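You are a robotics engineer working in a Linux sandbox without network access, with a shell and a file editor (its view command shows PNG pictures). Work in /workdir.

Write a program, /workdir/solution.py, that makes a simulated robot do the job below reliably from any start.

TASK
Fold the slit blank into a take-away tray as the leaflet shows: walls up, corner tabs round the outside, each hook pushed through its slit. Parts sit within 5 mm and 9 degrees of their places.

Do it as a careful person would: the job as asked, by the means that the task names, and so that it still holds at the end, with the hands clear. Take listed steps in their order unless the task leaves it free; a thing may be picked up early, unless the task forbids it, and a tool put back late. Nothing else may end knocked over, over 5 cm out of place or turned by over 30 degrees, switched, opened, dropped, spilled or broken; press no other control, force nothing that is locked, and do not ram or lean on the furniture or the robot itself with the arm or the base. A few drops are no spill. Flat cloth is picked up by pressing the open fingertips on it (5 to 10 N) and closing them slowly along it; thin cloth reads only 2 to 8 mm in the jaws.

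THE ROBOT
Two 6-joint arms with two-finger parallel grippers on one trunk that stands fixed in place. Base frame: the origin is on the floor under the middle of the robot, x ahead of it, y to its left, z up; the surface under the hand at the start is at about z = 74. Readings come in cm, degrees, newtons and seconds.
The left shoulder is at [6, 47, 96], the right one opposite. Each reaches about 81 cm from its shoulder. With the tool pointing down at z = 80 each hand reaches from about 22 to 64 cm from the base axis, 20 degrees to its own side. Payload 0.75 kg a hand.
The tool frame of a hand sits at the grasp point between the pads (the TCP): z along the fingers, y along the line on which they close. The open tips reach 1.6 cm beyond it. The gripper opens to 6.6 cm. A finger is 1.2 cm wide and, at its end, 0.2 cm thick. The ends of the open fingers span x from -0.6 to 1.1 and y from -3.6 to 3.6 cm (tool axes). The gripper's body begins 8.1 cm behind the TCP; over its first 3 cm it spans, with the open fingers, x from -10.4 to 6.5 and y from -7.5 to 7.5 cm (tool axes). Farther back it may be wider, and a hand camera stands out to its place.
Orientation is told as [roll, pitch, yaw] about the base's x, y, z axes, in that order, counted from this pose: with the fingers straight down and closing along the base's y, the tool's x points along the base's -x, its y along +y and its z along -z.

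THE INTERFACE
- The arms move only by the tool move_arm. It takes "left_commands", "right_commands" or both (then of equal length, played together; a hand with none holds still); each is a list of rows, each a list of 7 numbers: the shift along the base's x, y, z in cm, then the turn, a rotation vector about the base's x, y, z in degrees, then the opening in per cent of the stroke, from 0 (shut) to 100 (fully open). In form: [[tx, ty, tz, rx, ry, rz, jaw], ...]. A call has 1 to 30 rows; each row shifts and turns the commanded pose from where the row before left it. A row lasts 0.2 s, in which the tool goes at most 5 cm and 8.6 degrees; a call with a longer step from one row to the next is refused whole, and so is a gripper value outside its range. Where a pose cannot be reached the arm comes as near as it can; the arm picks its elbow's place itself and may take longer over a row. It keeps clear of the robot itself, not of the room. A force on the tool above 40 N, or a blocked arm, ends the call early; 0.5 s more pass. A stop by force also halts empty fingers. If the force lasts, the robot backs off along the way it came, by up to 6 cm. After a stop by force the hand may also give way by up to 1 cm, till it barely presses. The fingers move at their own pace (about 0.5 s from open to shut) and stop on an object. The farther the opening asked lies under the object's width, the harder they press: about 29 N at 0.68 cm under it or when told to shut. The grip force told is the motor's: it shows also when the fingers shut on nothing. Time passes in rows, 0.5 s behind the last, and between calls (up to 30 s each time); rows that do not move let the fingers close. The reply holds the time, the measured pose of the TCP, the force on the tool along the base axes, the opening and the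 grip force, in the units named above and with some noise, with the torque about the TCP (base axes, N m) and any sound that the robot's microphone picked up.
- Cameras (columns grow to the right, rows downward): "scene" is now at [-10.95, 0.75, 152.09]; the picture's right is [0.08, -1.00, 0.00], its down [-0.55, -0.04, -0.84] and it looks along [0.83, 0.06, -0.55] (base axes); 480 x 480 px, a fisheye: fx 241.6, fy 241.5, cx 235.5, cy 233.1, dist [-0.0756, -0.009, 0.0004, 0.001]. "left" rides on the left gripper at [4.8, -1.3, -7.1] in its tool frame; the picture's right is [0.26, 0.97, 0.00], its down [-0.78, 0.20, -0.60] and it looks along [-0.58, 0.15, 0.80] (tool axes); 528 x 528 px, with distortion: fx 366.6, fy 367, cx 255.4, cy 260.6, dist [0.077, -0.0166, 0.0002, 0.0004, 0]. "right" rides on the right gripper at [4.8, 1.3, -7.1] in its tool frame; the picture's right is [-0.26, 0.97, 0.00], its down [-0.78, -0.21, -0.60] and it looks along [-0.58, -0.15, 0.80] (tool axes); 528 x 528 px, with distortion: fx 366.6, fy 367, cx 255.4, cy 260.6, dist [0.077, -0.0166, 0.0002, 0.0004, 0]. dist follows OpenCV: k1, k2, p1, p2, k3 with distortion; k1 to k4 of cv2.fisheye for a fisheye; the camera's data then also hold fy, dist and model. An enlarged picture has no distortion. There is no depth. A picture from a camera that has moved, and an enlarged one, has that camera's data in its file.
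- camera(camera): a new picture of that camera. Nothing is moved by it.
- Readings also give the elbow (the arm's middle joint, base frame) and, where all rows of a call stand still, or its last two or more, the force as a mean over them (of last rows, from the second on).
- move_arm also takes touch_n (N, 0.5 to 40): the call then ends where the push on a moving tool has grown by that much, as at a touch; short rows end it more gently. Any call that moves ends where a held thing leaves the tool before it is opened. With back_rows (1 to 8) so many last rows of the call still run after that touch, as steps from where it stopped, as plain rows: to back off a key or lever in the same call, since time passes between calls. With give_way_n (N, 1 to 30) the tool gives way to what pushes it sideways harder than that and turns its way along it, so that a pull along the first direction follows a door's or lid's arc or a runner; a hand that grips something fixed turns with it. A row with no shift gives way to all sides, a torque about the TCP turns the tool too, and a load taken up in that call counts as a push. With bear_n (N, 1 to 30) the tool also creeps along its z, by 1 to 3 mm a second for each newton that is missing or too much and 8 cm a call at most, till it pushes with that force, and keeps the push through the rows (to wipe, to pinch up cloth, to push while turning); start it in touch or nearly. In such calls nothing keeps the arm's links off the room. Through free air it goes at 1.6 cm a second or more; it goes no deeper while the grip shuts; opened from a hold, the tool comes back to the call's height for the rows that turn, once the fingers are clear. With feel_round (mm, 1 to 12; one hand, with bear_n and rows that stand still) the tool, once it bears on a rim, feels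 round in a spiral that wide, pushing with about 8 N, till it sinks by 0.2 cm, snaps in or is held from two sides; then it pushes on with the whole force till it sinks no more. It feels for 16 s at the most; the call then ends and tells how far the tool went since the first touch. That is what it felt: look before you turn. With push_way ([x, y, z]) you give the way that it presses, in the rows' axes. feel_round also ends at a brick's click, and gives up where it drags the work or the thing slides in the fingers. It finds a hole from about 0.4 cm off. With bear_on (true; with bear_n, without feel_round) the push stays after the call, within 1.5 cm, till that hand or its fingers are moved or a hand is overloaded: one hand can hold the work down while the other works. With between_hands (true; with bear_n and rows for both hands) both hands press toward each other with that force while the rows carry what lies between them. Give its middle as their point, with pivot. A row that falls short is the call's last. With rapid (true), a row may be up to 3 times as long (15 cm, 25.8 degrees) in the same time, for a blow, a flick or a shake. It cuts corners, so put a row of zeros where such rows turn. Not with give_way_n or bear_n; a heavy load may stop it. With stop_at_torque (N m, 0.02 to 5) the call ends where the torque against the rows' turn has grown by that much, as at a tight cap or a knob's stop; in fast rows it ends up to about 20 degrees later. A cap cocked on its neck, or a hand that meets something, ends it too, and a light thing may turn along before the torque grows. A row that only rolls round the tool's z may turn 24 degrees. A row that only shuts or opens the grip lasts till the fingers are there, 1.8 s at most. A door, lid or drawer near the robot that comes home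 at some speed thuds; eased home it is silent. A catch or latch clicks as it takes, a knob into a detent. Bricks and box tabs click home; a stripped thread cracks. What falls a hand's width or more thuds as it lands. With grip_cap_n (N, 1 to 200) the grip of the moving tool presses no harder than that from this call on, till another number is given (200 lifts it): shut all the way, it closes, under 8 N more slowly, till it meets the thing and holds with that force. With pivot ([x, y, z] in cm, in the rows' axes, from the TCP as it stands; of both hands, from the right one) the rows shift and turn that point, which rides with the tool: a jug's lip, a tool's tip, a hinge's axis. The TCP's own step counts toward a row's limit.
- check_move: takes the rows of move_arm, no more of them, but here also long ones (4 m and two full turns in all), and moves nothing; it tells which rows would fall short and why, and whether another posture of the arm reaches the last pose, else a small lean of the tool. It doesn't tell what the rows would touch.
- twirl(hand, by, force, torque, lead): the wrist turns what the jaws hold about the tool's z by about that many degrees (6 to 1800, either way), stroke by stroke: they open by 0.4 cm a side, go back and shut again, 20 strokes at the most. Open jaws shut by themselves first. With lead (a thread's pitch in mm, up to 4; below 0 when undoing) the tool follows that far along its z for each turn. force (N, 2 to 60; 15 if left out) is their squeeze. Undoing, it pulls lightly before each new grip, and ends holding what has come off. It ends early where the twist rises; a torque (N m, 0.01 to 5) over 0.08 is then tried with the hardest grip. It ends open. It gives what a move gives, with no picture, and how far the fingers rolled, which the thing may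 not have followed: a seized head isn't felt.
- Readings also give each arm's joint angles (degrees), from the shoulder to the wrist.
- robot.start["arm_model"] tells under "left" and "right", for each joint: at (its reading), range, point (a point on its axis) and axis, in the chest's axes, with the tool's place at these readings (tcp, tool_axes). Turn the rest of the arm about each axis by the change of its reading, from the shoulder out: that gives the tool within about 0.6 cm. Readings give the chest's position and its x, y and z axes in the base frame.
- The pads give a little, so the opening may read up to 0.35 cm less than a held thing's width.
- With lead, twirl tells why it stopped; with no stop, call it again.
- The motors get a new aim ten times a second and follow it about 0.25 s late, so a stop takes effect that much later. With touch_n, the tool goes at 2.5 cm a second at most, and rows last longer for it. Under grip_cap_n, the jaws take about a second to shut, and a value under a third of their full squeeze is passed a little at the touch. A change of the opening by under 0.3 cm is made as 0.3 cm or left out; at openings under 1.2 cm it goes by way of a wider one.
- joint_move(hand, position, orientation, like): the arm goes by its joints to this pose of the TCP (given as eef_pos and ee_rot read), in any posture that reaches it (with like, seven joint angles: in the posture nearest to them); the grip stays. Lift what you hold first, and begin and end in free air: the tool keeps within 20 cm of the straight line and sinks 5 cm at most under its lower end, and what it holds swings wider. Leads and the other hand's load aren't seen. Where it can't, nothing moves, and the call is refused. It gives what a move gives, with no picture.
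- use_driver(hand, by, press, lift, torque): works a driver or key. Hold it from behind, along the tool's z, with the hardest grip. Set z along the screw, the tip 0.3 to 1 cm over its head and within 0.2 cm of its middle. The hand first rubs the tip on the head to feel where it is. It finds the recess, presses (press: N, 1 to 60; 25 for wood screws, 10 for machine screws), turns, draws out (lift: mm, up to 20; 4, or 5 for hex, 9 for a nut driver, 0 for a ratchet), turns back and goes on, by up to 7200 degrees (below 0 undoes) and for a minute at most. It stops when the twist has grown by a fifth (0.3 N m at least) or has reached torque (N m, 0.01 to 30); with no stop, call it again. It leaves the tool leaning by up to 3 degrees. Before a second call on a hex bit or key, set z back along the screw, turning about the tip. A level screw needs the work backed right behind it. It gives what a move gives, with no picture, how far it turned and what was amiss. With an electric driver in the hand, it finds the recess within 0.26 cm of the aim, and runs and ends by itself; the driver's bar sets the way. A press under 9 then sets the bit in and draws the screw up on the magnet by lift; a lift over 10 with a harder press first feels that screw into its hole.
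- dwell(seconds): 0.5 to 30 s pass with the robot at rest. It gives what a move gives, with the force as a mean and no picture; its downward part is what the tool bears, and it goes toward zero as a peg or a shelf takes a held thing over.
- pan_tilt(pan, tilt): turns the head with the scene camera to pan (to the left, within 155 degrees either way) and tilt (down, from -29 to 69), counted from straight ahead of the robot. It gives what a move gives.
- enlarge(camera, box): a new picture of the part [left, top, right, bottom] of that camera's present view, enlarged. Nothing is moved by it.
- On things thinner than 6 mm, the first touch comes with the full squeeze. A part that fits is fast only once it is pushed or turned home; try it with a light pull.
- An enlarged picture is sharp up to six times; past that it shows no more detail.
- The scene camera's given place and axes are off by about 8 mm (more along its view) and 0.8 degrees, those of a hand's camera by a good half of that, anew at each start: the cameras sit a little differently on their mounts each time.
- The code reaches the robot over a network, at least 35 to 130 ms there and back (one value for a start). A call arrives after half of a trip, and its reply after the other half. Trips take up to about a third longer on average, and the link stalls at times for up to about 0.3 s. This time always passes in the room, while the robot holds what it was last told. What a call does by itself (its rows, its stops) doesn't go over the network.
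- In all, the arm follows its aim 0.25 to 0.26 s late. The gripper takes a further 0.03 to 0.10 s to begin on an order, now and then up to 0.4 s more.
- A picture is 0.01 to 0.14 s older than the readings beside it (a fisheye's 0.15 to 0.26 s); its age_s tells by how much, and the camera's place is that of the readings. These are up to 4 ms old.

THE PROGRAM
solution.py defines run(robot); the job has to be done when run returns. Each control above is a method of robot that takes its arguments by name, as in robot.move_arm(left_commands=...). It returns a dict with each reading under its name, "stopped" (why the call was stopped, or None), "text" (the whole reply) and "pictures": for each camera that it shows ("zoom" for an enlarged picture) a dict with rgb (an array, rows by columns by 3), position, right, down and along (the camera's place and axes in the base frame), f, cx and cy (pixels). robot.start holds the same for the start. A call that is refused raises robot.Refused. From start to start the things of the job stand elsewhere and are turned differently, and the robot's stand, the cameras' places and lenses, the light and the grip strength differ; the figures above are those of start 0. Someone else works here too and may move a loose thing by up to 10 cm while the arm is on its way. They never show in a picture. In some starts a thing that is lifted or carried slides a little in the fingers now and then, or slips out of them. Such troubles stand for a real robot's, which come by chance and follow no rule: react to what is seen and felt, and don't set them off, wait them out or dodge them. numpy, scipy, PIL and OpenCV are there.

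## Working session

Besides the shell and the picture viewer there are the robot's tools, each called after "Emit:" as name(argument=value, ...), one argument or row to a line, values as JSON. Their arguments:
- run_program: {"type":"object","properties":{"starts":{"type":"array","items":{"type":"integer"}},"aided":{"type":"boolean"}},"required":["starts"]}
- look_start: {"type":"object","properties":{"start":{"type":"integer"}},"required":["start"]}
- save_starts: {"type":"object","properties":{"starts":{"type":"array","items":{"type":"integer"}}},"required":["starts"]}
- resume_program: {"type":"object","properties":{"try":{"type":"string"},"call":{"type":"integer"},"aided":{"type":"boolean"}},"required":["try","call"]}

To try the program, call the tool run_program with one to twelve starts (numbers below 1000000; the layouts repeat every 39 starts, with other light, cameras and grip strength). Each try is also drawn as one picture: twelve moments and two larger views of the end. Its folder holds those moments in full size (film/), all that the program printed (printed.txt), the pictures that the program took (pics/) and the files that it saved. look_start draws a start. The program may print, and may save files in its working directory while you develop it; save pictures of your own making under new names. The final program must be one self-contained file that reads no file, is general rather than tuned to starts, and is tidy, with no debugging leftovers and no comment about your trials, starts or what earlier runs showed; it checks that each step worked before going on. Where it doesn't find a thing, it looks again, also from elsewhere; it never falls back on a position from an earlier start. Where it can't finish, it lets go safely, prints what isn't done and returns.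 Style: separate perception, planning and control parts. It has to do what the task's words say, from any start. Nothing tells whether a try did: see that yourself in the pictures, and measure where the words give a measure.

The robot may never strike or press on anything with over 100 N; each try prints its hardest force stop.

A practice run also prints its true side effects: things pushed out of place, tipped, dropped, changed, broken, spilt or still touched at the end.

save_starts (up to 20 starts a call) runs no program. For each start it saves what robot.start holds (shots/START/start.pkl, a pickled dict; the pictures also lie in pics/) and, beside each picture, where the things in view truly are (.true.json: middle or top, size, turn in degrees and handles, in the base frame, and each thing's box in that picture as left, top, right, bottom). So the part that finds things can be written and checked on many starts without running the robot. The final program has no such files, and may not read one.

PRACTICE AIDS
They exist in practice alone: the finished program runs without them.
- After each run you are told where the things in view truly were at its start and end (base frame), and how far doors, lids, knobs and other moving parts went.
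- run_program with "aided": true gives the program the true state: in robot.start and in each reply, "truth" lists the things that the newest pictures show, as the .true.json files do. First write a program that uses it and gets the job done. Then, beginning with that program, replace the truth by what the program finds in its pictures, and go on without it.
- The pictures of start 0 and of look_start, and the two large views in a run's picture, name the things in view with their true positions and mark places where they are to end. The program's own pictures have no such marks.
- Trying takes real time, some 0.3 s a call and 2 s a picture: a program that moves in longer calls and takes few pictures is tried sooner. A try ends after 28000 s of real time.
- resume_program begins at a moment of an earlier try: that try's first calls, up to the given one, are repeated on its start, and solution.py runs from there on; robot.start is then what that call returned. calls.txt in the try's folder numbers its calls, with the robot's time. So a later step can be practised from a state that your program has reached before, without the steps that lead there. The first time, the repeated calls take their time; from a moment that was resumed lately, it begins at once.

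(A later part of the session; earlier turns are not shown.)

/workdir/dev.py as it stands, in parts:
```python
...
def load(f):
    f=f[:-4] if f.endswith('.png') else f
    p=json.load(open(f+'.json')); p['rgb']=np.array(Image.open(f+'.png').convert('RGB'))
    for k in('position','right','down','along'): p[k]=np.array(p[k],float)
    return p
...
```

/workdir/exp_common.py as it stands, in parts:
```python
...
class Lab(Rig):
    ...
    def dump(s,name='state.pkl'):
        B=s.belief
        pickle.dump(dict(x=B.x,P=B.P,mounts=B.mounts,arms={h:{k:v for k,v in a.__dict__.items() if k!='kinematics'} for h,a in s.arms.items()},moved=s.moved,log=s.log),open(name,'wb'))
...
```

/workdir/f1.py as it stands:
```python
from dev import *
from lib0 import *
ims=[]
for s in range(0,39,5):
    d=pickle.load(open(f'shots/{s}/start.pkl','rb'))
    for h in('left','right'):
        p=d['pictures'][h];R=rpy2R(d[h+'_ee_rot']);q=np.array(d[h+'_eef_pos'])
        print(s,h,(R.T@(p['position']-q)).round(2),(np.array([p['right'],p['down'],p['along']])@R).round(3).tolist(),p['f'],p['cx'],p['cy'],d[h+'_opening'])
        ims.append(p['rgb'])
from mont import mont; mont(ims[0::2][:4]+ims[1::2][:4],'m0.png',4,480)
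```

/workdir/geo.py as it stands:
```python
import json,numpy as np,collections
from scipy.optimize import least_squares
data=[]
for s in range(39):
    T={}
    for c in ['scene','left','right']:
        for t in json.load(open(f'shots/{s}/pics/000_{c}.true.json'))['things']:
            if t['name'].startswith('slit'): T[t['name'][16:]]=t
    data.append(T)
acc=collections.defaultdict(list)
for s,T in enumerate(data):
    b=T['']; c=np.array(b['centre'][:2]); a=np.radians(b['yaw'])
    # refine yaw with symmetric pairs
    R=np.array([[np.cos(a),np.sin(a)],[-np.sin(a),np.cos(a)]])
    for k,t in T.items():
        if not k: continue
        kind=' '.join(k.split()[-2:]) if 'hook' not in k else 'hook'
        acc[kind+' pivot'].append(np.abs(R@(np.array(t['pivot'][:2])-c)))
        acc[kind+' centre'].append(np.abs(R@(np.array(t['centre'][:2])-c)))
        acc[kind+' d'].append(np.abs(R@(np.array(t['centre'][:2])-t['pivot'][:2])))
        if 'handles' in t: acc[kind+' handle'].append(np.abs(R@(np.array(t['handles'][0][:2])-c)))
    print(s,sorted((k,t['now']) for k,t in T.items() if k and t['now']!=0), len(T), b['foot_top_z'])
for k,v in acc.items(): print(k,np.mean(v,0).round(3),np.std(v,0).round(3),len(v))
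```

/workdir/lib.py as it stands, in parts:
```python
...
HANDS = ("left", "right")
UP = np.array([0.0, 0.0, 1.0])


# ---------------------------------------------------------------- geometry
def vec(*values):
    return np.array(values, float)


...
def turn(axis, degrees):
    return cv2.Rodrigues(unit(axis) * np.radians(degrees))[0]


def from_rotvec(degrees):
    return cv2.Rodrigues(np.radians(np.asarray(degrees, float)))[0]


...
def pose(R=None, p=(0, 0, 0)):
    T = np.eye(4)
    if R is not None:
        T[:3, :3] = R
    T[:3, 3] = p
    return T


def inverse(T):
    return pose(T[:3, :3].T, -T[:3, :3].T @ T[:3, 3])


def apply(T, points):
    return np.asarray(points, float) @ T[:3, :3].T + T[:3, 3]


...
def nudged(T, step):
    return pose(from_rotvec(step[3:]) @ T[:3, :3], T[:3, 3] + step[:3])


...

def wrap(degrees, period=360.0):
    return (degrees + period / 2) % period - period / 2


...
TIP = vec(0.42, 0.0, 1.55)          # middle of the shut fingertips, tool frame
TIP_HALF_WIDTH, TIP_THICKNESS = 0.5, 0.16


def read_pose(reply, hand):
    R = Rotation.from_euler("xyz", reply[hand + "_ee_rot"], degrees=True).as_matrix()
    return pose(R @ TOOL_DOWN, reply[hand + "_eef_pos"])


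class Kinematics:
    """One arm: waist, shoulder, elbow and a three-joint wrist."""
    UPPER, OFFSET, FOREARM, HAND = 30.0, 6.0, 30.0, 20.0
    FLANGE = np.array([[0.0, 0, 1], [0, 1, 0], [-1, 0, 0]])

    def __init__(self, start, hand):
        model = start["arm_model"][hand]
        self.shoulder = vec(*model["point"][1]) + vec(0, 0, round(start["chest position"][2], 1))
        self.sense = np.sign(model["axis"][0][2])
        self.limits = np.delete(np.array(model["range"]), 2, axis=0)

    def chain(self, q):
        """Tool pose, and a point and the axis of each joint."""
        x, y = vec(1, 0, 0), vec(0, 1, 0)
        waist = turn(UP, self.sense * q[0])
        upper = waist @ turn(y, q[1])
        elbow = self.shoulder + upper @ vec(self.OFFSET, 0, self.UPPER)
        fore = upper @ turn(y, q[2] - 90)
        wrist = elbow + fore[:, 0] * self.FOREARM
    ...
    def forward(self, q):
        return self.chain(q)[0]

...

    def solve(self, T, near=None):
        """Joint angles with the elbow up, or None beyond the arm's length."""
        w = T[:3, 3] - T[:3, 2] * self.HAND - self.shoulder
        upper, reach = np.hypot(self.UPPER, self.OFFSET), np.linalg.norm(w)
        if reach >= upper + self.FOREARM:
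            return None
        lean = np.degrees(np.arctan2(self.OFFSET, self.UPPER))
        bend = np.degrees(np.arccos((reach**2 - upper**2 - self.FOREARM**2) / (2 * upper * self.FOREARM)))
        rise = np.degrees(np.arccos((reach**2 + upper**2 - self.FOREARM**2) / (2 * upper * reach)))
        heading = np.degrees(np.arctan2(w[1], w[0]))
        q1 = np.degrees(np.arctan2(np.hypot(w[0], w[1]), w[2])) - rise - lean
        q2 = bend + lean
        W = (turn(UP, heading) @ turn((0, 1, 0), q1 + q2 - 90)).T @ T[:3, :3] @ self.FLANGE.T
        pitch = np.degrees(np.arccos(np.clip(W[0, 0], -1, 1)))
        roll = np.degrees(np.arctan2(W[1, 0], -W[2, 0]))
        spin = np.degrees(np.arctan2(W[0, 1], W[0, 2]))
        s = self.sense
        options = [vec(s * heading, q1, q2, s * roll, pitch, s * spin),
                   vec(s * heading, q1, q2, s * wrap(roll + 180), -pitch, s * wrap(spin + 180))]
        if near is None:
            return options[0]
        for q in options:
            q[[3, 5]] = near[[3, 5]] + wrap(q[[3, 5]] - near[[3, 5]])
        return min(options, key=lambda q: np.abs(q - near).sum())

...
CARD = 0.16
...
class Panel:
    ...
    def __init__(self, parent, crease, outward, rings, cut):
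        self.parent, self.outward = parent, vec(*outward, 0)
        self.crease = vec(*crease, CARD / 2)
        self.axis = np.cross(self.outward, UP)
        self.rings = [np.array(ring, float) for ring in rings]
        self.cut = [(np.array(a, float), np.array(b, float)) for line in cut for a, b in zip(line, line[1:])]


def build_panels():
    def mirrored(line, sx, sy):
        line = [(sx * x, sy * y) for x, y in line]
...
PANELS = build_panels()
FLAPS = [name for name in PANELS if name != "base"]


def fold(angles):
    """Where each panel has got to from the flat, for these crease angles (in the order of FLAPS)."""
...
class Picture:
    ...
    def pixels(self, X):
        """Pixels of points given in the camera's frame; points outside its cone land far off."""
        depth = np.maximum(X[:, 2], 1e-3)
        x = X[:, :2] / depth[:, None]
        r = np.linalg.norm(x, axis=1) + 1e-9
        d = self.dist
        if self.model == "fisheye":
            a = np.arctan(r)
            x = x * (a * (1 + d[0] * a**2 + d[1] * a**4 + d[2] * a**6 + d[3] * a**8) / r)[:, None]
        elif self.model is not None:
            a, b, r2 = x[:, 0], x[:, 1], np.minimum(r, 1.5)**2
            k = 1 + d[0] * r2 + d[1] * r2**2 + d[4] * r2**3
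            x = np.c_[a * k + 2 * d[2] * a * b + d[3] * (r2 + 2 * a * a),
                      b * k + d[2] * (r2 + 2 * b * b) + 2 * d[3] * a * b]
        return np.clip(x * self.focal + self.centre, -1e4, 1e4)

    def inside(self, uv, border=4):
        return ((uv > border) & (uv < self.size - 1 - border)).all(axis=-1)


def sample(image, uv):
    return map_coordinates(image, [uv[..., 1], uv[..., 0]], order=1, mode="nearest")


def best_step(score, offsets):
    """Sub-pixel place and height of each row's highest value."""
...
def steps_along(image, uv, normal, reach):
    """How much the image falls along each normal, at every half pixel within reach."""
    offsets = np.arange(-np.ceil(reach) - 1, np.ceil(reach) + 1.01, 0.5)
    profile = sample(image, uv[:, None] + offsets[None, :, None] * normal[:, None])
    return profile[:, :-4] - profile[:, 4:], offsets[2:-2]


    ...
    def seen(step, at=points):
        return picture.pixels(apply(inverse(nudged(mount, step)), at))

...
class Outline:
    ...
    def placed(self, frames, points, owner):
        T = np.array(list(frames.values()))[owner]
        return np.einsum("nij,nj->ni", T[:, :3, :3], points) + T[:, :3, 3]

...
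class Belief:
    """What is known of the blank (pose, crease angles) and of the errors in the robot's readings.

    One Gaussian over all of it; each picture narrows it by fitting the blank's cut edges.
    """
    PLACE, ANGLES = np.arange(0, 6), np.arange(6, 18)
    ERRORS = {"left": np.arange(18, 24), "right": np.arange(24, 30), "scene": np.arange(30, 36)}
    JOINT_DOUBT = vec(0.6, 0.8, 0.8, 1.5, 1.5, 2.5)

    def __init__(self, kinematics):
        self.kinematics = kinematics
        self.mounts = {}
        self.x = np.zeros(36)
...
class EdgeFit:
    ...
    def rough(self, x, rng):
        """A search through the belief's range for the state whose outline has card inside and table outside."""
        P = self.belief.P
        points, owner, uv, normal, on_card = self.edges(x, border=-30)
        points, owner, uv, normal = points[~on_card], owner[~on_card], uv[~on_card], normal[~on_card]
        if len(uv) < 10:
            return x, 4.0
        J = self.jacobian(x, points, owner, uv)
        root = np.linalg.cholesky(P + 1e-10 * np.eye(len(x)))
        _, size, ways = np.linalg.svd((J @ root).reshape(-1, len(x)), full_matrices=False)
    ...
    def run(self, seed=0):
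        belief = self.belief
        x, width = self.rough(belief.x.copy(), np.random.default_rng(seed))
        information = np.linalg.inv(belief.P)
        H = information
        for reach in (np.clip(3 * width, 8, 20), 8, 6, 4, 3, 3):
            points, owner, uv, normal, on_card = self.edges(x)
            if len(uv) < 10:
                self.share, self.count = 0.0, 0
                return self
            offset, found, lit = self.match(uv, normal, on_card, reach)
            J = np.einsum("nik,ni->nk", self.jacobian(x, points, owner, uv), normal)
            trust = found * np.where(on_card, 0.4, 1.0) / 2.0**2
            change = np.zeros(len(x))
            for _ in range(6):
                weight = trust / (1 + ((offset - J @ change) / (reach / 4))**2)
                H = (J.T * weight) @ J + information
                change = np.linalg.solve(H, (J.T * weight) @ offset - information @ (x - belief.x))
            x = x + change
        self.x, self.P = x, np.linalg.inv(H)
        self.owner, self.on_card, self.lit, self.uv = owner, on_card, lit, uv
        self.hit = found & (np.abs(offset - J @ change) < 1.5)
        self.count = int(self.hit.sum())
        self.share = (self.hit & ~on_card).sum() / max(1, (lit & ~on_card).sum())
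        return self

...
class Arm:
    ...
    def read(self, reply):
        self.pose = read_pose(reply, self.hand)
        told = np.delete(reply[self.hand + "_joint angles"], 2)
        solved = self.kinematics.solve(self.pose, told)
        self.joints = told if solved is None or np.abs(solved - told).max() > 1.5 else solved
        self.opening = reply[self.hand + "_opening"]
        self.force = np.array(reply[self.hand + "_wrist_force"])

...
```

```bash
cd /workdir && mkdir -p old && cp -r src old/src0 && cp lib.py old/lib_old.py && mv e[0-9]*.py t[0-9]*.py f1.py f2.py exp_data.py geo.py shape.py fit18.pkl lib0.py old/ && cp exp_common.py old/ && python3 - <<'E'
import re
s=open('src/a_geom.py').read()
s=s.replace('''def wrap(degrees, period=360.0):''','''def raised(T, height):
    return pose(None, height * UP) @ T


def sin(degrees):
    return np.sin(np.radians(degrees))


def cos(degrees):
    return np.cos(np.radians(degrees))


def arctan(y, x):
    return np.degrees(np.arctan2(y, x))


def arccos(x):
    return np.degrees(np.arccos(np.clip(x, -1, 1)))


def ramp(first, last, step):
    """Values from first to last, at most a step apart."""
    return np.linspace(first, last, int(np.ceil(abs(last - first) / step - 1e-9)) + 1)


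def on_table(places):
    """Poses for rows of x, y and heading."""
    x, y, heading = np.moveaxis(np.asarray(places, float), -1, 0)
    T = np.zeros(x.shape + (4, 4))
    T[..., 0, 0] = T[..., 1, 1] = cos(heading)
    T[..., 1, 0], T[..., 0, 1] = sin(heading), -sin(heading)
    T[..., 0, 3], T[..., 1, 3], T[..., 2, 3] = x, y, TABLE
    T[..., 2, 2] = T[..., 3, 3] = 1
    return T


def wrap(degrees, period=360.0):''')
s=s.replace('''UP = np.array([0.0, 0.0, 1.0])
''','''UP = np.array([0.0, 0.0, 1.0])
TABLE = 74.0
''')
s=s.replace('''    return np.asarray(points, float) @ T[:3, :3].T + T[:3, 3]
''','''    """Points moved by a pose, or by each of a stack of poses."""
    shift = T[:3, 3] if T.ndim == 2 else T[:, None, :3, 3]
    return np.asarray(points, float) @ np.swapaxes(T[..., :3, :3], -1, -2) + shift
''')
s=s.replace('''TIP_HALF_WIDTH, TIP_THICKNESS = 0.5, 0.16
''','''TIP_HALF_WIDTH, TIP_THICKNESS = 0.5, 0.16
PAD_SLOPE, BACK_SLOPE = 0.094, 0.433    # how a finger's inner and outer face recede above its tip
EDGE_SLOPE = {1: 0.2, -1: 0.35}         # how it widens toward the camera and away from it
PLATE_FRONT, PLATE_BOTTOM, PLATE_TOP = 18.0, 78.0, 83.3     # the plate that carries the arms


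def other(hand):
    return HANDS[hand == "left"]


def finger_section(opening, side, height):
    """The four corners of one finger at this height above its tip (tool frame)."""
    return np.array([TIP + vec(k * (TIP_HALF_WIDTH + EDGE_SLOPE[k] * height), side * (opening / 2 + y), -height)
                     for k in (1, -1) for y in (PAD_SLOPE * min(height, 3), TIP_THICKNESS + BACK_SLOPE * height)])


def hand_balls(hand, opening):
    """Balls (x, y, z and radius, tool frame) that cover a hand above its fingertips."""
    balls = [(0, 0, -10.5, 2.7), (0, 0, -15, 3), (0, 0, -20, 3.1), (-5, 0, -11.8, 2),
             (5.4, 1.45 if hand == "right" else -1.45, -8, 1.3)]
    for k in (1, -1):
        balls += [(-8.9, 0.9 * k, -11.2, 2.3), (0, 3.4 * k, -8.8, 1.8), (0.6, 6.3 * k, -8.4, 1.35),
                  (-0.6, 6.3 * k, -8.4, 1.35), (0.2, k * (opening / 2 + 0.6), -1.5, 1.0),
                  (0.9, k * (opening / 2 + 1.6), -5, 1.3), (-1.2, k * (opening / 2 + 1.6), -5, 1.3)]
    return np.array(balls, float)
''')
a=s.index('    def solve(self')
s=s[:a]+'''    def solve_many(self, T):
        """For a stack of tool poses: joint angles with the elbow up, and the wrist's distance from the shoulder."""
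        w = T[..., :3, 3] - T[..., :3, 2] * self.HAND - self.shoulder
        upper, reach = np.hypot(self.UPPER, self.OFFSET), np.linalg.norm(w, axis=-1)
        lean = arctan(self.OFFSET, self.UPPER)
        elbow = arccos((reach**2 - upper**2 - self.FOREARM**2) / (2 * upper * self.FOREARM)) + lean
        rise = arccos((reach**2 + upper**2 - self.FOREARM**2) / (2 * upper * reach))
        heading = arctan(w[..., 1], w[..., 0])
        shoulder = arctan(np.hypot(w[..., 0], w[..., 1]), w[..., 2]) - rise - lean
        dip = shoulder + elbow - 90
        ahead = np.stack([cos(heading) * cos(dip), sin(heading) * cos(dip), -sin(dip)], axis=-1)
        aside = np.stack([-sin(heading), cos(heading), 0 * dip], axis=-1)
        W = np.stack([ahead, aside, np.cross(ahead, aside)], axis=-2) @ T[..., :3, :3] @ self.FLANGE.T
        roll, spin = arctan(W[..., 1, 0], -W[..., 2, 0]), arctan(W[..., 0, 1], W[..., 0, 2])
        s = self.sense
        return np.stack([s * heading, shoulder, elbow, s * roll, arccos(W[..., 0, 0]), s * spin], axis=-1), reach

    def solve(self, T, near=None):
        """Joint angles for one tool pose, or None beyond the arm's length."""
        joints, reach = self.solve_many(T)
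        if reach >= np.hypot(self.UPPER, self.OFFSET) + self.FOREARM:
            return None
        if near is None:
            return joints
        options = [joints, joints * vec(1, 1, 1, 1, -1, 1) + vec(0, 0, 0, 180, 0, 180)]
        for q in options:
            q[[3, 5]] = near[[3, 5]] + wrap(q[[3, 5]] - near[[3, 5]])
        return min(options, key=lambda q: np.abs(q - near).sum())
'''
open('src/a_geom.py','w').write(s)

s=open('src/b_blank.py').read()
s=s.replace('''        self.cut = [(np.array(a, float), np.array(b, float)) for line in cut for a, b in zip(line, line[1:])]
''','''        self.cut = [(np.array(a, float), np.array(b, float)) for line in cut for a, b in zip(line, line[1:])]
        self.root = (self.rings[0][-1], self.rings[0][0])
        self.rims = [np.array([(*(a + share * (b - a)), CARD / 2) for a, b in zip(ring, np.roll(ring, -1, axis=0))
                               for share in ramp(0, 1, 2.0 / np.linalg.norm(b - a))[:-1]]) for ring in self.rings]
''')
s=s.replace('''FLAPS = [name for name in PANELS if name != "base"]
''','''FLAPS = [name for name in PANELS if name != "base"]
ENDS, SIDES = FLAPS[:2], FLAPS[2:4]
''')
open('src/b_blank.py','w').write(s)

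s=open('src/c_cam.py').read()
s=s.replace('''        depth = np.maximum(X[:, 2], 1e-3)
        x = X[:, :2] / depth[:, None]
        r = np.linalg.norm(x, axis=1) + 1e-9
''','''        depth = np.maximum(X[..., 2], np.hypot(X[..., 0], X[..., 1]) / 4 + 1e-6)
        x = X[..., :2] / depth[..., None]
        r = np.hypot(x[..., 0], x[..., 1]) + 1e-9
''').replace('/ r)[:, None]','/ r)[..., None]').replace('a, b, r2 = x[:, 0], x[:, 1],','a, b, r2 = x[..., 0], x[..., 1],').replace('''np.c_[a * k + 2 * d[2] * a * b + d[3] * (r2 + 2 * a * a),
                      b * k + d[2] * (r2 + 2 * b * b) + 2 * d[3] * a * b]''','''np.stack([a * k + 2 * d[2] * a * b + d[3] * (r2 + 2 * a * a),
                          b * k + d[2] * (r2 + 2 * b * b) + 2 * d[3] * a * b], axis=-1)''').replace('np.clip(x * self.focal + self.centre, -1e4, 1e4)','x * self.focal + self.centre')
open('src/c_cam.py','w').write(s)
E
cat > src/d_fit.py <<'E'


# ---------------------------------------------------------------- perception: the blank's pose and folds

class Outline:
    """Points on the blank's cut edges and creases."""

    def __init__(self):
        points, normals, owner, crease = [], [], [], []
        for index, panel in enumerate(PANELS.values()):
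            for edge in panel.cut + ([panel.root] if panel.parent else []):
                a, b = edge
                length = np.linalg.norm(b - a)
                count = int(max(3, length / (0.16 if length < 3.5 else 0.4)))
                margin = min(0.25, 0.13 / length)
                for share in np.linspace(margin, 1 - margin, count):
                    points.append([*(a + share * (b - a)), CARD / 2])
                    normals.append([(b - a)[1] / length, -(b - a)[0] / length, 0])
                    owner.append(index)
                    crease.append(edge is panel.root)
        self.points, self.normals, self.owner, self.crease = map(np.array, (points, normals, owner, crease))

    @staticmethod
    def placed(frames, points, owner):
        T = np.array(list(frames.values()))[owner]
        return np.einsum("nij,nj->ni", T[:, :3, :3], points) + T[:, :3, 3]

    @staticmethod
    def turned(frames, vectors, owner):
        return np.einsum("nij,nj->ni", np.array(list(frames.values()))[owner, :3, :3], vectors)

    @staticmethod
    def first_hit(frames, eye, targets, skip):
        """For rays from the eye through the targets: at what share of the way they first meet another panel."""
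        nearest = np.full(len(targets), np.inf)
        for index, (name, panel) in enumerate(PANELS.items()):
            back = inverse(frames[name])
            start = apply(back, eye)
            ray = apply(back, targets) - start
            share = (CARD / 2 - start[2]) / np.where(np.abs(ray[:, 2]) < 1e-9, 1e-9, ray[:, 2])
            spot = start[:2] + share[:, None] * ray[:, :2]
            crossings = np.zeros(len(targets), int)
            for ring in panel.rings:
                a, b = ring[:, None], np.roll(ring, -1, axis=0)[:, None]
                spans = (a[..., 1] > spot[:, 1]) != (b[..., 1] > spot[:, 1])
                rise = np.where(spans, b[..., 1] - a[..., 1], 1)
                crossings += (spans & (spot[:, 0] < a[..., 0] + (spot[:, 1] - a[..., 1]) / rise
                                       * (b[..., 0] - a[..., 0]))).sum(axis=0)
            hit = (crossings % 2 == 1) & (share > 0) & (skip != index)
            nearest[hit] = np.minimum(nearest, share)[hit]
        return nearest


OUTLINE = Outline()


class Belief:
    """What is known of the blank (pose, crease angles) and of the errors in the robot's readings.

    One Gaussian over all of it; each picture narrows it by fitting the blank's outline.
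    """
    PLACE, ANGLES = np.array([0, 1, 5]), np.arange(6, 18)
    ERRORS = {"left": np.arange(18, 24), "right": np.arange(24, 30), "scene": np.arange(30, 36)}
    JOINT_DOUBT = vec(0.6, 0.8, 0.8, 1.5, 1.5, 2.5)
    SCENE_DOUBT = vec(0.6, 0.6, 0.8, 0.6, 0.6, 0.6)

    def __init__(self, kinematics):
        self.kinematics = kinematics
        self.mounts = {}
        self.x = np.r_[0, 0, TABLE, 0, 0, -90, np.zeros(30)]
        self.P = np.diag(np.r_[30, 30, 0.1, 0.02, 0.02, 90, np.full(12, 0.3),
                               self.JOINT_DOUBT, self.JOINT_DOUBT, self.SCENE_DOUBT]**2)

    def copy(self):
        twin = Belief(self.kinematics)
        twin.mounts, twin.x, twin.P = self.mounts, self.x.copy(), self.P.copy()
        return twin

    def blank(self, x=None):
        x = self.x if x is None else x
        return pose(from_rotvec((x[3], x[4], 0)) @ turn(UP, x[5]), x[:3])

    def place(self):
        return self.x[self.PLACE]

    def index(self, flap):
        return self.ANGLES[FLAPS.index(flap)]

    def angles(self):
        return dict(zip(FLAPS, self.x[self.ANGLES]))

    def frames(self, x=None):
        x = self.x if x is None else x
        T = self.blank(x)
        return {name: T @ frame for name, frame in fold(x[self.ANGLES]).items()}

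    def tool(self, hand, joints, x=None):
        x = self.x if x is None else x
        return self.kinematics[hand].forward(joints + x[self.ERRORS[hand]])

    def camera(self, source, picture, joints=None, x=None):
        x = self.x if x is None else x
        if source == "scene":
            return nudged(picture.pose, x[self.ERRORS["scene"]])
        return self.tool(source, joints[source], x) @ self.mounts[source]

    def loosen(self, indices, doubt):
        self.P[indices, indices] += np.square(doubt)

    def loosen_hand(self, hand, joints, share):
        """The errors of an arm's readings change as it moves."""
        back = np.linalg.pinv(self.kinematics[hand].jacobian(joints), 0.02)
        errors = self.ERRORS[hand]
        self.P[np.ix_(errors, errors)] += back @ np.diag((share * vec(0.3, 0.3, 0.3, 1, 1, 1))**2) @ back.T

    def forget(self, indices, values, doubt):
        self.x[indices] = values
        self.P[indices, :] = 0
        self.P[:, indices] = 0
        self.P[indices, indices] = np.square(doubt)

    def expect(self, flap, angle, doubt):
        self.forget([self.index(flap)], angle, doubt)

    def observe(self, J, misses, doubt):
        """Takes in measurements that exceed their forecast by the misses and change with the state by J."""
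        gain = self.P @ J.T @ np.linalg.inv(J @ self.P @ J.T + doubt**2 * np.eye(len(J)))
        self.x, self.P = self.x + gain @ misses, self.P - gain @ J @ self.P


class View:
    """A picture, sorted into card, table and what the robot or the leaflet hides."""
    PLATE = np.array([(x, y, z) for x, z in ((PLATE_FRONT, PLATE_BOTTOM), (PLATE_FRONT, PLATE_TOP), (-5, PLATE_TOP))
                      for y in (0, 4)], float)

    def __init__(self, belief, picture, source, joints, openings, leaflet=None):
        self.picture, self.source, self.joints = picture, source, joints
        self.back = inverse(belief.camera(source, picture, joints))
        self.hidden = np.zeros(picture.grey.shape, np.uint8)
        tools = {hand: belief.tool(hand, joints[hand]) for hand in HANDS}
        for hand, tool in tools.items():
            self.hide_hand(hand, tool, openings[hand])
        for y in range(-56, 56, 4):
            self.hide(self.PLATE + vec(0, y, 0))
        if leaflet is not None:
            face = apply(on_table(leaflet), leaflet_points(np.linspace(-1, 1, 9), np.linspace(0, 1, 6))).reshape(9, 6, 3)
            for i, j in np.ndindex(8, 5):
                self.hide(face[i:i + 2, j:j + 2].reshape(4, 3))
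        self.hidden = cv2.dilate(self.hidden, np.ones((5, 5) if source == "scene" else (13, 13), np.uint8))
        if source == "scene":
            grey_spots = [(x, y, PLATE_TOP) for x in (8, 12, 14, 15.5) for y in range(-30, 31, 3)]
        else:
            grey_spots = apply(tools[source], [finger_section(openings[source], side, height)[:2].mean(axis=0)
                                               for side in (1, -1) for height in np.linspace(1.2, 3, 15)])
        uv = self.pixels(grey_spots)
        uv = uv[picture.inside(uv)]
        tint = cv2.GaussianBlur(picture.brown, (0, 0), 1.0)
        tint -= np.clip(np.median(sample(tint, uv)), -0.05, 0.04) if len(uv) else 0.0
        self.card, self.table = (tint > 0.05) & (self.hidden == 0), (tint < -0.04) & (self.hidden == 0)

    def pixels(self, points):
        return self.picture.pixels(apply(self.back, points))

    def fill(self, mask, points):
        X = apply(self.back, points)
        if (X[:, 2] > np.hypot(X[:, 0], X[:, 1]) / 2).any():
            cv2.fillConvexPoly(mask, cv2.convexHull(np.rint(self.picture.pixels(X)).astype(np.int32)), 1)

    def hide(self, points):
        self.fill(self.hidden, points)

    def hide_hand(self, hand, tool, opening):
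        slack = 0 if hand == self.source else 0.5
        around = np.array([(i, j, k) for i in (1, -1) for j in (1, -1) for k in (1, -1)])
        for side in (1, -1):
            finger = np.vstack([finger_section(opening, side, height) for height in (0, 2, 4, 5.5, 6.5)])
            self.hide(apply(tool, (finger[:, None] + slack * around).reshape(-1, 3)))
        if hand != self.source:
            for ball in hand_balls(hand, opening):
                self.hide(apply(tool, ball[:3] + (ball[3] + slack) * around))


class EdgeFit:
    """A belief fitted to one view: the state, how many of its edges were found, and how many pixels gainsay it."""
    RANGES = {"end": (0, 128), "side": (0, 96), "tab": (-16, 96), "hook": (-8, 128)}

    def __init__(self, belief, view):
        self.belief, self.view, self.picture = belief, view, view.picture
        self.free = np.r_[0:18, belief.ERRORS[view.source]]
        self.x, self.P, self.count, self.share = belief.x, belief.P, 0, 0.0
        self.refine(*self.rough(belief.x.copy()))
        self.card, self.table = self.evidence()
        self.mismatch = self.gainsaying(self.silhouette(self.x, PANELS))

    def camera(self, x):
        return self.belief.camera(self.view.source, self.picture, self.view.joints, x)

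    def project(self, x, points, owner):
        return self.picture.pixels(apply(inverse(self.camera(x)), OUTLINE.placed(self.belief.frames(x), points, owner)))

    def edges(self, x, border=4):
        """The outline's points that stand against the table: place on their panels, pixels and pixel normals."""
        frames, camera = self.belief.frames(x), self.camera(x)
        eye, back = camera[:3, 3], inverse(camera)
        world = OUTLINE.placed(frames, OUTLINE.points, OUTLINE.owner)
        keep = self.picture.inside(self.picture.pixels(apply(back, world)), border)
        keep &= ~OUTLINE.crease | (np.r_[0, x[Belief.ANGLES]][OUTLINE.owner] > 15)
        world, points, owner = world[keep], OUTLINE.points[keep], OUTLINE.owner[keep]
        outward = OUTLINE.turned(frames, OUTLINE.normals[keep], owner)
        face = OUTLINE.turned(frames, np.tile(UP, (len(owner), 1)), owner)
        tangent = np.cross(face, outward)
        ray = world - eye
        ray /= np.linalg.norm(ray, axis=1)[:, None]
        across = np.cross(tangent, ray)
        length = np.linalg.norm(across, axis=1)
        across *= (np.sign((across * outward).sum(axis=1)) / (length + 1e-9))[:, None]
        rim = np.sign((across * face).sum(axis=1))
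        cut_seen = (outward * ray).sum(axis=1) < 0
        points = points + np.outer(rim * np.where(cut_seen, 0.3, 0.5) * CARD, UP)
        world = OUTLINE.placed(frames, points, owner)
        good = length > 0.3
        for offset, beyond in ((-0.08, 0.998), (0.1, np.inf), (0.2, np.inf)):
            share = OUTLINE.first_hit(frames, eye, world + offset * across, owner)
            good &= (share >= beyond) | (OUTLINE.crease[keep] & (offset < 0) & (share > 0.97))
        uv = self.picture.pixels(apply(back, world))
        along = self.picture.pixels(apply(back, world + 0.01 * tangent)) - uv
        out = self.picture.pixels(apply(back, world + 0.01 * across)) - uv
        normal = np.c_[-along[:, 1], along[:, 0]] / (np.linalg.norm(along, axis=1)[:, None] + 1e-9)
        normal *= np.sign((normal * out).sum(axis=1))[:, None]
        return points[good], owner[good], uv[good], normal[good]

    def jacobian(self, x, points, owner, uv):
        J = np.zeros((len(uv), 2, len(x)))
        for k in self.free:
            moved = x.copy()
            moved[k] += 0.01
            J[:, :, k] = (self.project(moved, points, owner) - uv) / 0.01
        return J

    def rough(self, x):
        """A search through the belief's range for the state whose outline has card inside and table outside."""
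        rng = np.random.default_rng(0)
        points, owner, uv, normal = self.edges(x, border=-30)
        if len(uv) < 10:
            return x, 4.0
        J = self.jacobian(x, points, owner, uv)
        root = np.linalg.cholesky(self.belief.P + 1e-10 * np.eye(len(x)))
        _, size, ways = np.linalg.svd((J @ root).reshape(-1, len(x)), full_matrices=False)
        size = size / np.sqrt(len(uv))
        ways = ways[:max(1, int((size > 0.7).sum()))]
        moves = (J @ root @ ways.T).astype(np.float32)
        mean, spread, width = np.zeros(len(ways)), np.eye(len(ways)) * 1.4, size[0]
        for _ in range(10):
            blur = float(np.clip(width / 3, 1.5, 10))
            smooth = cv2.GaussianBlur(self.picture.brown, (0, 0), blur)
            shown = cv2.GaussianBlur(self.view.hidden.astype(np.float32), (0, 0), blur / 2) < 0.2
            gx, gy = (np.pad(-blur * np.gradient(smooth, axis=a)[1:-1, 1:-1], 1) * shown for a in (1, 0))
            tries = mean + rng.standard_normal((900, len(ways))) @ spread.T
            at = np.rint(uv[:, :, None] + moves @ tries.T.astype(np.float32))
            at = np.clip(at, 0, self.picture.size - 1).astype(int)
            step = gx[at[:, 1], at[:, 0]] * normal[:, :1] + gy[at[:, 1], at[:, 0]] * normal[:, 1:]
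            score = np.clip(step / 0.08, -1, 1).sum(axis=0) - 0.5 * (tries**2).sum(axis=1)
            best = tries[np.argsort(-score)[:50]]
            mean = best.mean(axis=0)
            spread = np.linalg.cholesky(1.3 * np.atleast_2d(np.cov(best.T)) + 1e-8 * np.eye(len(ways)))
            width = np.sqrt(np.square(moves @ spread).sum() / len(uv))
            if width < 2.5:
                break
        return x + root @ ways.T @ mean, width

    def match(self, uv, normal, reach):
        """Offset along each normal to the nearest step from card to table, and whether there is one."""
        colour, offsets = steps_along(self.picture.brown, uv, normal, reach)
        score = colour / 0.035
        offset, _ = best_step(np.minimum(score, 3 + 0.3 * score) * np.exp(-0.5 * (offsets / reach)**2), offsets)
        height = score[np.arange(len(uv)), np.abs(offsets - offset[:, None]).argmin(axis=1)]
        spot = uv + offset[:, None] * normal
        return offset, (height > 1) & (sample(self.view.hidden, spot) == 0) & self.picture.inside(spot)

    def refine(self, x, width):
        information = np.linalg.inv(self.belief.P)
        for reach in (np.clip(3 * width, 10, 20), 8, 6, 4, 3, 3):
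            points, owner, uv, normal = self.edges(x)
            if len(uv) < 10:
                return
            shown = sample(self.view.hidden, uv) == 0
            offset, found = self.match(uv, normal, reach)
            J = np.einsum("nik,ni->nk", self.jacobian(x, points, owner, uv), normal)
            change = np.zeros(len(x))
            for _ in range(6):
                weight = (found & shown) / 2.0**2 / (1 + ((offset - J @ change) / (reach / 3))**2)
                H = (J.T * weight) @ J + information
                change = np.linalg.solve(H, (J.T * weight) @ offset - information @ (x - self.belief.x))
            x = x + change
        P = np.linalg.inv(H)
        self.x, self.P = x, (P + P.T) / 2
        self.count = int((found & shown & (np.abs(offset - J @ change) < 2)).sum())
        self.share = self.count / max(1, shown.sum())

    def evidence(self):
        """Sure card and sure table where the blank could be, at half size."""
        near = np.zeros_like(self.view.hidden)
        blank = inverse(self.view.back) @ inverse(self.camera(self.x)) @ self.belief.blank(self.x)
        block = np.array([(i, j, k) for i in (0, 5.2) for j in (0, 5.3) for k in (0, 4)])
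        for i, j in np.ndindex(8, 6):
            self.view.fill(near, apply(blank, block + vec(5.2 * (i - 4), 5.3 * (j - 3), 0)))
        return [cv2.erode(kind * near, np.ones((5, 5), np.uint8))[::2, ::2] for kind in (self.view.card, self.view.table)]

    def silhouette(self, x, names):
        mask = np.zeros_like(self.card)
        frames, back = self.belief.frames(x), inverse(self.camera(x))
        for name in names:
            T = back @ frames[name]
            rims = [self.picture.pixels(apply(T, rim + np.linspace(-0.5, 0.5, 5)[:, None, None] * CARD * UP))
                    for rim in PANELS[name].rims]
            for layer in zip(*rims):
                cv2.fillPoly(mask, [np.rint(4 * rim).astype(np.int32) for rim in layer], 1, shift=3)
        return mask

    def gainsaying(self, mask):
        return cv2.countNonZero(mask & self.table) + cv2.countNonZero(self.card & ~mask)

    def wrong_flap(self):
        """The flap that at another angle would explain the picture much better, and that angle; else None."""
        best, found = 0.8 * self.mismatch - 25, None
        for flap in FLAPS:
            family = [flap]
            for name in FLAPS:
                if PANELS[name].parent in family:
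                    family.append(name)
            rest = self.silhouette(self.x, [name for name in PANELS if name not in family]) if best > 0 else None
            x = self.x.copy()
            for angle in ramp(*self.RANGES[flap[0]], 4) if best > 0 else ():
                x[self.belief.index(flap)] = angle
                mismatch = self.gainsaying(rest | self.silhouette(x, family))
                mismatch += 0.2 * abs(angle - self.x[self.belief.index(flap)])
                if mismatch < best:
                    best, found = mismatch, (flap, angle)
        return found

    def good(self):
        return self.count >= 20 and self.share > 0.55 and self.mismatch < 150 + 2 * self.count


def fit_blank(belief, view):
    """The best fit to a view; flaps that it gainsays are sought through their whole range."""
    best = EdgeFit(belief, view)
    for _ in range(4):
        wrong = best.wrong_flap()
        if wrong is None:
            break
        trial = best.belief.copy()
        trial.expect(*wrong, 5)
        fit = EdgeFit(trial, view)
        if fit.mismatch >= best.mismatch:
            break
        best = fit
    return best
E
cat > src/e_room.py <<'E'


# ---------------------------------------------------------------- perception: the table from the head camera

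LEAFLET_WIDTH, LEAFLET_DEPTH, LEAFLET_HEIGHT = 42.0, 19.3, 26.5


def leaflet_points(across, up):
    """A grid on the leaflet's face, across from -1 to 1 and up from 0 to 1; y points away from the reader."""
    return np.array([(a * LEAFLET_WIDTH / 2, (h - 1) * LEAFLET_DEPTH / 2, h * LEAFLET_HEIGHT) for a in across for h in up])


def grid(*axes):
    return np.stack(np.meshgrid(*axes, indexing="ij"), axis=-1).reshape(-1, len(axes))


def look_up(image, view, places, points):
    """The image's values at these points of a thing, for each of its places; zero outside the picture."""
    uv = np.clip(np.rint(view.pixels(apply(on_table(places), points))).astype(int) + 1, 0, len(image) + 1)
    return np.pad(image, 1)[uv[..., 1], uv[..., 0]]


def narrow_down(score, place, step, finest):
    """Climbs from a place (x, y, heading) to the best one nearby, in ever smaller steps."""
    while True:
        places = place + grid(*[np.arange(-3, 4)] * 3) * vec(1, 1, 2.5) * step
        scores = score(places, step)
        place = places[scores >= scores.max() - 1e-4].mean(axis=0)
        if step <= finest:
            return scores.max(), place
        step /= 2


def seek(score, places, finest):
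    """The best of these places after narrowing down the few most likely ones, and its score."""
    scores = np.concatenate([score(part, 2.0) for part in np.array_split(places, len(places) // 4000 + 1)])
    results = []
    for _ in range(4):
        start = places[scores.argmax()]
        results.append(narrow_down(score, start, 1.0, finest))
        scores[(np.abs(places - start) < (5, 5, 15)).all(axis=1)] = -np.inf
    return max(results, key=lambda result: result[0])


def leaflet_score(view):
    """Rates places of the leaflet by how its rim steps from white paper down to what lies around."""
    shade = np.log(view.picture.grey + 10)
    shown = (view.hidden == 0).astype(np.float32)
    paper = shown * ~view.table * (1 - 0.7 * view.card)

    def score(places, step):
        count = 5 if step > 1 else 12
        rims = []
        for inset in (0.8 * step + 0.12, -0.8 * step - 0.12):
            a, h = 1 - 2 * inset / LEAFLET_WIDTH, inset / LEAFLET_HEIGHT
            rims.append(np.vstack([leaflet_points(np.linspace(-0.9, 0.9, 2 * count), [h]),
                                   leaflet_points(np.linspace(-0.9, 0.9, count), [1 - h]),
                                   leaflet_points([-a, a], np.linspace(0.08, 0.9, count))]))
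        inner, outer = (look_up(shade, view, places, rim) for rim in rims)
        weight = look_up(paper, view, places, rims[0]) * look_up(shown, view, places, rims[1])
        return (np.tanh((inner - outer) / 0.35) * weight).mean(axis=1)

    return score


def find_leaflet(view):
    """The leaflet's place (x, y, heading), or None."""
    places = grid(np.arange(44, 90, 2.0), np.arange(-50, 51, 2.0), np.arange(-150, -29, 6.0))
    score, place = seek(leaflet_score(view), places, 0.25)
    return place if score > 0.18 else None


def find_blank(view, belief):
    """The place (x, y, heading) at which the blank, folded as believed, covers most card and least table, or None."""
    frames = fold(belief.x[belief.ANGLES])
    points = [grid(np.linspace(-14, 14, 5), np.linspace(-10, 10, 4), [CARD])]
    for flap in FLAPS:
        rim = PANELS[flap].rims[0]
        points.append(apply(frames[flap], rim + (rim.mean(axis=0) - rim).clip(-0.4, 0.4)))
    points = np.vstack(points)
    image = cv2.GaussianBlur(view.card.astype(np.float32) - view.table, (0, 0), 1.5)

    def score(places, step):
        return look_up(image, view, places, points[::4] if step > 1 else points).mean(axis=1)

    heading = belief.place()[2]
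    places = grid(np.arange(16, 62, 3.0), np.arange(-42, 43, 3.0), heading + np.arange(-90, 90, 10.0))
    best, place = seek(score, places, 0.25)
    return place if best > 0.25 else None


def find_table(view):
    """Points that span the part of the table top that is seen."""
    xs, ys = np.arange(15.0, 75), np.arange(-55.0, 56)
    points = grid(xs, ys, [0])
    top = look_up(view.table, view, [(0, 0, 0)], points).reshape(len(xs), len(ys)).astype(np.uint8)
    return points[cv2.morphologyEx(top, cv2.MORPH_OPEN, np.ones((3, 3), np.uint8)).ravel() > 0, :2]


def sight_plate(belief, picture):
    """Corrects the head camera's pose by the front edge of the robot's own plate."""
    points = np.array([(PLATE_FRONT, y, PLATE_TOP) for y in np.arange(-30, 31, 2.0)])

    def pixels(x):
        return picture.pixels(apply(inverse(belief.camera("scene", picture, x=x)), points))

    uv = pixels(belief.x)
    reach = 3 * picture.focal[1] / np.linalg.norm(picture.pose[:3, 3] - points.mean(axis=0))
    offset, height = best_step(*steps_along(np.log(picture.grey + 10), uv, np.tile(vec(0, 1), (len(uv), 1)), reach))
    good = (height > 0.15) & picture.inside(uv + np.outer(offset, (0, 1)))
    if good.sum() < 8:
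        return False
    good &= np.abs(offset - np.median(offset[good])) < reach / 6
    J = np.column_stack([(pixels(belief.x + 0.01 * e) - uv)[:, 1] / 0.01 for e in np.eye(len(belief.x))])
    belief.observe(J[good], offset[good], reach / 6)
    return True
E
git init -q 2>/dev/null; mv src/e_ctrl.py src/g_ctrl.py; cat src/[a-z]_*.py > lib.py
cat > t1.py <<'E'
from lib import *
import pickle,json,time
np.set_printoptions(precision=1,suppress=True,linewidth=200)
out={}
for n in range(39):
    st=pickle.load(open(f'shots/{n}/start.pkl','rb'));p=Picture(st['pictures']['scene']);t0=time.time()
    T={t['name']:t for t in json.load(open(f'shots/{n}/pics/000_scene.true.json'))['things']}
    B=Belief({h:Kinematics(st,h) for h in HANDS});q={h:np.delete(st[h+'_joint angles'],2) for h in HANDS};w={h:6.6 for h in HANDS}
    ok=sight_plate(B,p)
    v=View(B,p,'scene',q,w);l=find_leaflet(v);sc=leaflet_score(v)([l],.25) if l is not None else 0
    v=View(B,p,'scene',q,w,l);b=find_blank(v,B);tb=find_table(v)
    tr=lambda k:np.r_[T[k]['centre'][:2],T[k]['yaw']] if k in T else None
    e=lambda a,k:None if a is None else a if tr(k) is None else wrap(a-tr(k),180)
    print(n,ok,'leaflet',e(l,'tray leaflet'),'%.2f'%np.ravel(sc)[0],'blank',e(b,'slit tray blank'),'%.1fs'%(time.time()-t0))
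    bt=tr('slit tray blank');bt[2]=wrap(bt[2]+90,180)-90
    out[n]=(bt,l if tr('tray leaflet') is None else tr('tray leaflet'),tb)
pickle.dump(out,open('layouts.pkl','wb'))
E
python3 t1.py
```

```text
0 True leaflet [ -1.2 -55.  -39.6] 0.31 blank [11.3  1.5 79.2] 0.4s
1 True leaflet [ 1.4 -0.5 -0.8] 0.38 blank [ -4.1   3.6 -89.2] 0.4s
2 True leaflet [-3.6 19.3  1.2] 0.23 blank [-5.4 -0.7 89.6] 0.4s
3 True leaflet [1.1 0.5 0.8] 0.48 blank [ -3.9   4.5 -88.9] 0.4s
4 True leaflet [ 70.    1.8 -91.6] 0.24 blank [ -4.4  -2.8 -88.8] 0.4s
5 True leaflet [ 0.7  0.5 -0.9] 0.33 blank [ -5.   -2.2 -89.1] 0.4s
6 True leaflet [-0.7  0.2  0. ] 0.31 blank [-6.3  1.2 89. ] 0.4s
7 True leaflet [23.2 65.8 86.4] 0.18 blank [  9.8  -1.  -67.4] 0.4s
8 True leaflet [ 73.2   3.8 -97.9] 0.26 blank [-7.2  0.7 82.9] 0.4s
9 True leaflet [0.3 1.5 0.4] 0.29 blank [ -5.7   3.5 -88.4] 0.4s
10 True leaflet [-0.8 11.5  2.4] 0.20 blank [ -5.8  -0.4 -89.2] 0.4s
11 True leaflet [ 1.4 -1.1  0.1] 0.27 blank [ 0.7 -0.4 -0.1] 0.4s
12 True leaflet [ 66.2  -9.5 -95. ] 0.26 blank [ -5.5   0.8 -88.6] 0.4s
13 True leaflet [ 79.    3.2 -91.6] 0.26 blank [-9.4 -0.3 75.4] 0.4s
14 True leaflet [ 10. -55.  -9.] 0.32 blank [ 14.6   2.3 -85.6] 0.4s
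15 True leaflet [ 25.8 -39.  -16.5] 0.30 blank [-7.5  4.  75.9] 0.4s
16 True leaflet [0.3 2.8 0.9] 0.41 blank [-5.  -0.2 87.6] 0.4s
17 True leaflet [0.7 0.2 0. ] 0.46 blank [ -4.5   3.5 -87.8] 0.4s
18 True leaflet [ 0.8  0.2 -1.6] 0.39 blank [ -5.2  -1.1 -89.9] 0.4s
19 True leaflet None 0.00 blank [ -5.8   0.2 -85.9] 0.5s
20 True leaflet [  5.8 -64.1 -18.9] 0.35 blank [ -6.4   0.8 -87.1] 0.4s
21 True leaflet [  5.3 -46.  -39.2] 0.32 blank [-10.    0.3  49.4] 0.4s
22 True leaflet [-2.  -8.6 -0.8] 0.24 blank [0.8 0.3 1.5] 0.5s
23 True leaflet [-1.3 -0.8 -6.9] 0.25 blank [ -4.9   3.  -88.1] 0.4s
24 True leaflet [ 79.2  13.2 -91.2] 0.23 blank [-8.5  0.7 67.5] 0.5s
25 True leaflet [ 0.3  3.  -0.9] 0.30 blank [-5.5 -1.1 89. ] 0.4s
26 True leaflet [ 14.2 -55.6 -37.5] 0.33 blank [13.8 -1.6 84.2] 0.4s
27 True leaflet [ 0.3  2.  -0.4] 0.28 blank [  7.2  -1.  -82.8] 0.4s
28 True leaflet [ 0.  -0.5 -0.4] 0.42 blank [-8.2  5.  63.1] 0.4s
29 True leaflet None 0.00 blank [ -3.7   4.8 -89.6] 0.4s
30 True leaflet None 0.00 blank [-5.5  2.1 82.2] 0.4s
31 True leaflet [ 19.7 -56.3 -44.2] 0.31 blank [ 8.8  2.9 84.6] 0.4s
32 True leaflet [ 1.2 -1.  -0.9] 0.29 blank [-5.   3.2 89. ] 0.5s
33 True leaflet [  75.    -3.8 -100. ] 0.37 blank [ -5.7  -1.9 -89.2] 0.5s
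34 True leaflet [ 11.6 -67.7 -53.1] 0.35 blank [ 0.8  2.1 -0.9] 0.4s
35 True leaflet [ 0.2 -1.2 -1.8] 0.30 blank [ -5.8   2.8 -88.5] 0.4s
36 True leaflet [ 0.6  2.1 -0.1] 0.30 blank [ -4.7  -1.8 -89.6] 0.4s
37 True leaflet None 0.00 blank [0.7 0.6 0.1] 0.5s
38 True leaflet [ 77.2  18.5 -91.6] 0.26 blank [ -7.2   0.3 -87.9] 0.5s/workdir/lib.py:233: RuntimeWarning: divide by zero encountered in scalar divide
  for share in ramp(0, 1, 2.0 / np.linalg.norm(b - a))[:-1]]) for ring in self.rings]
```

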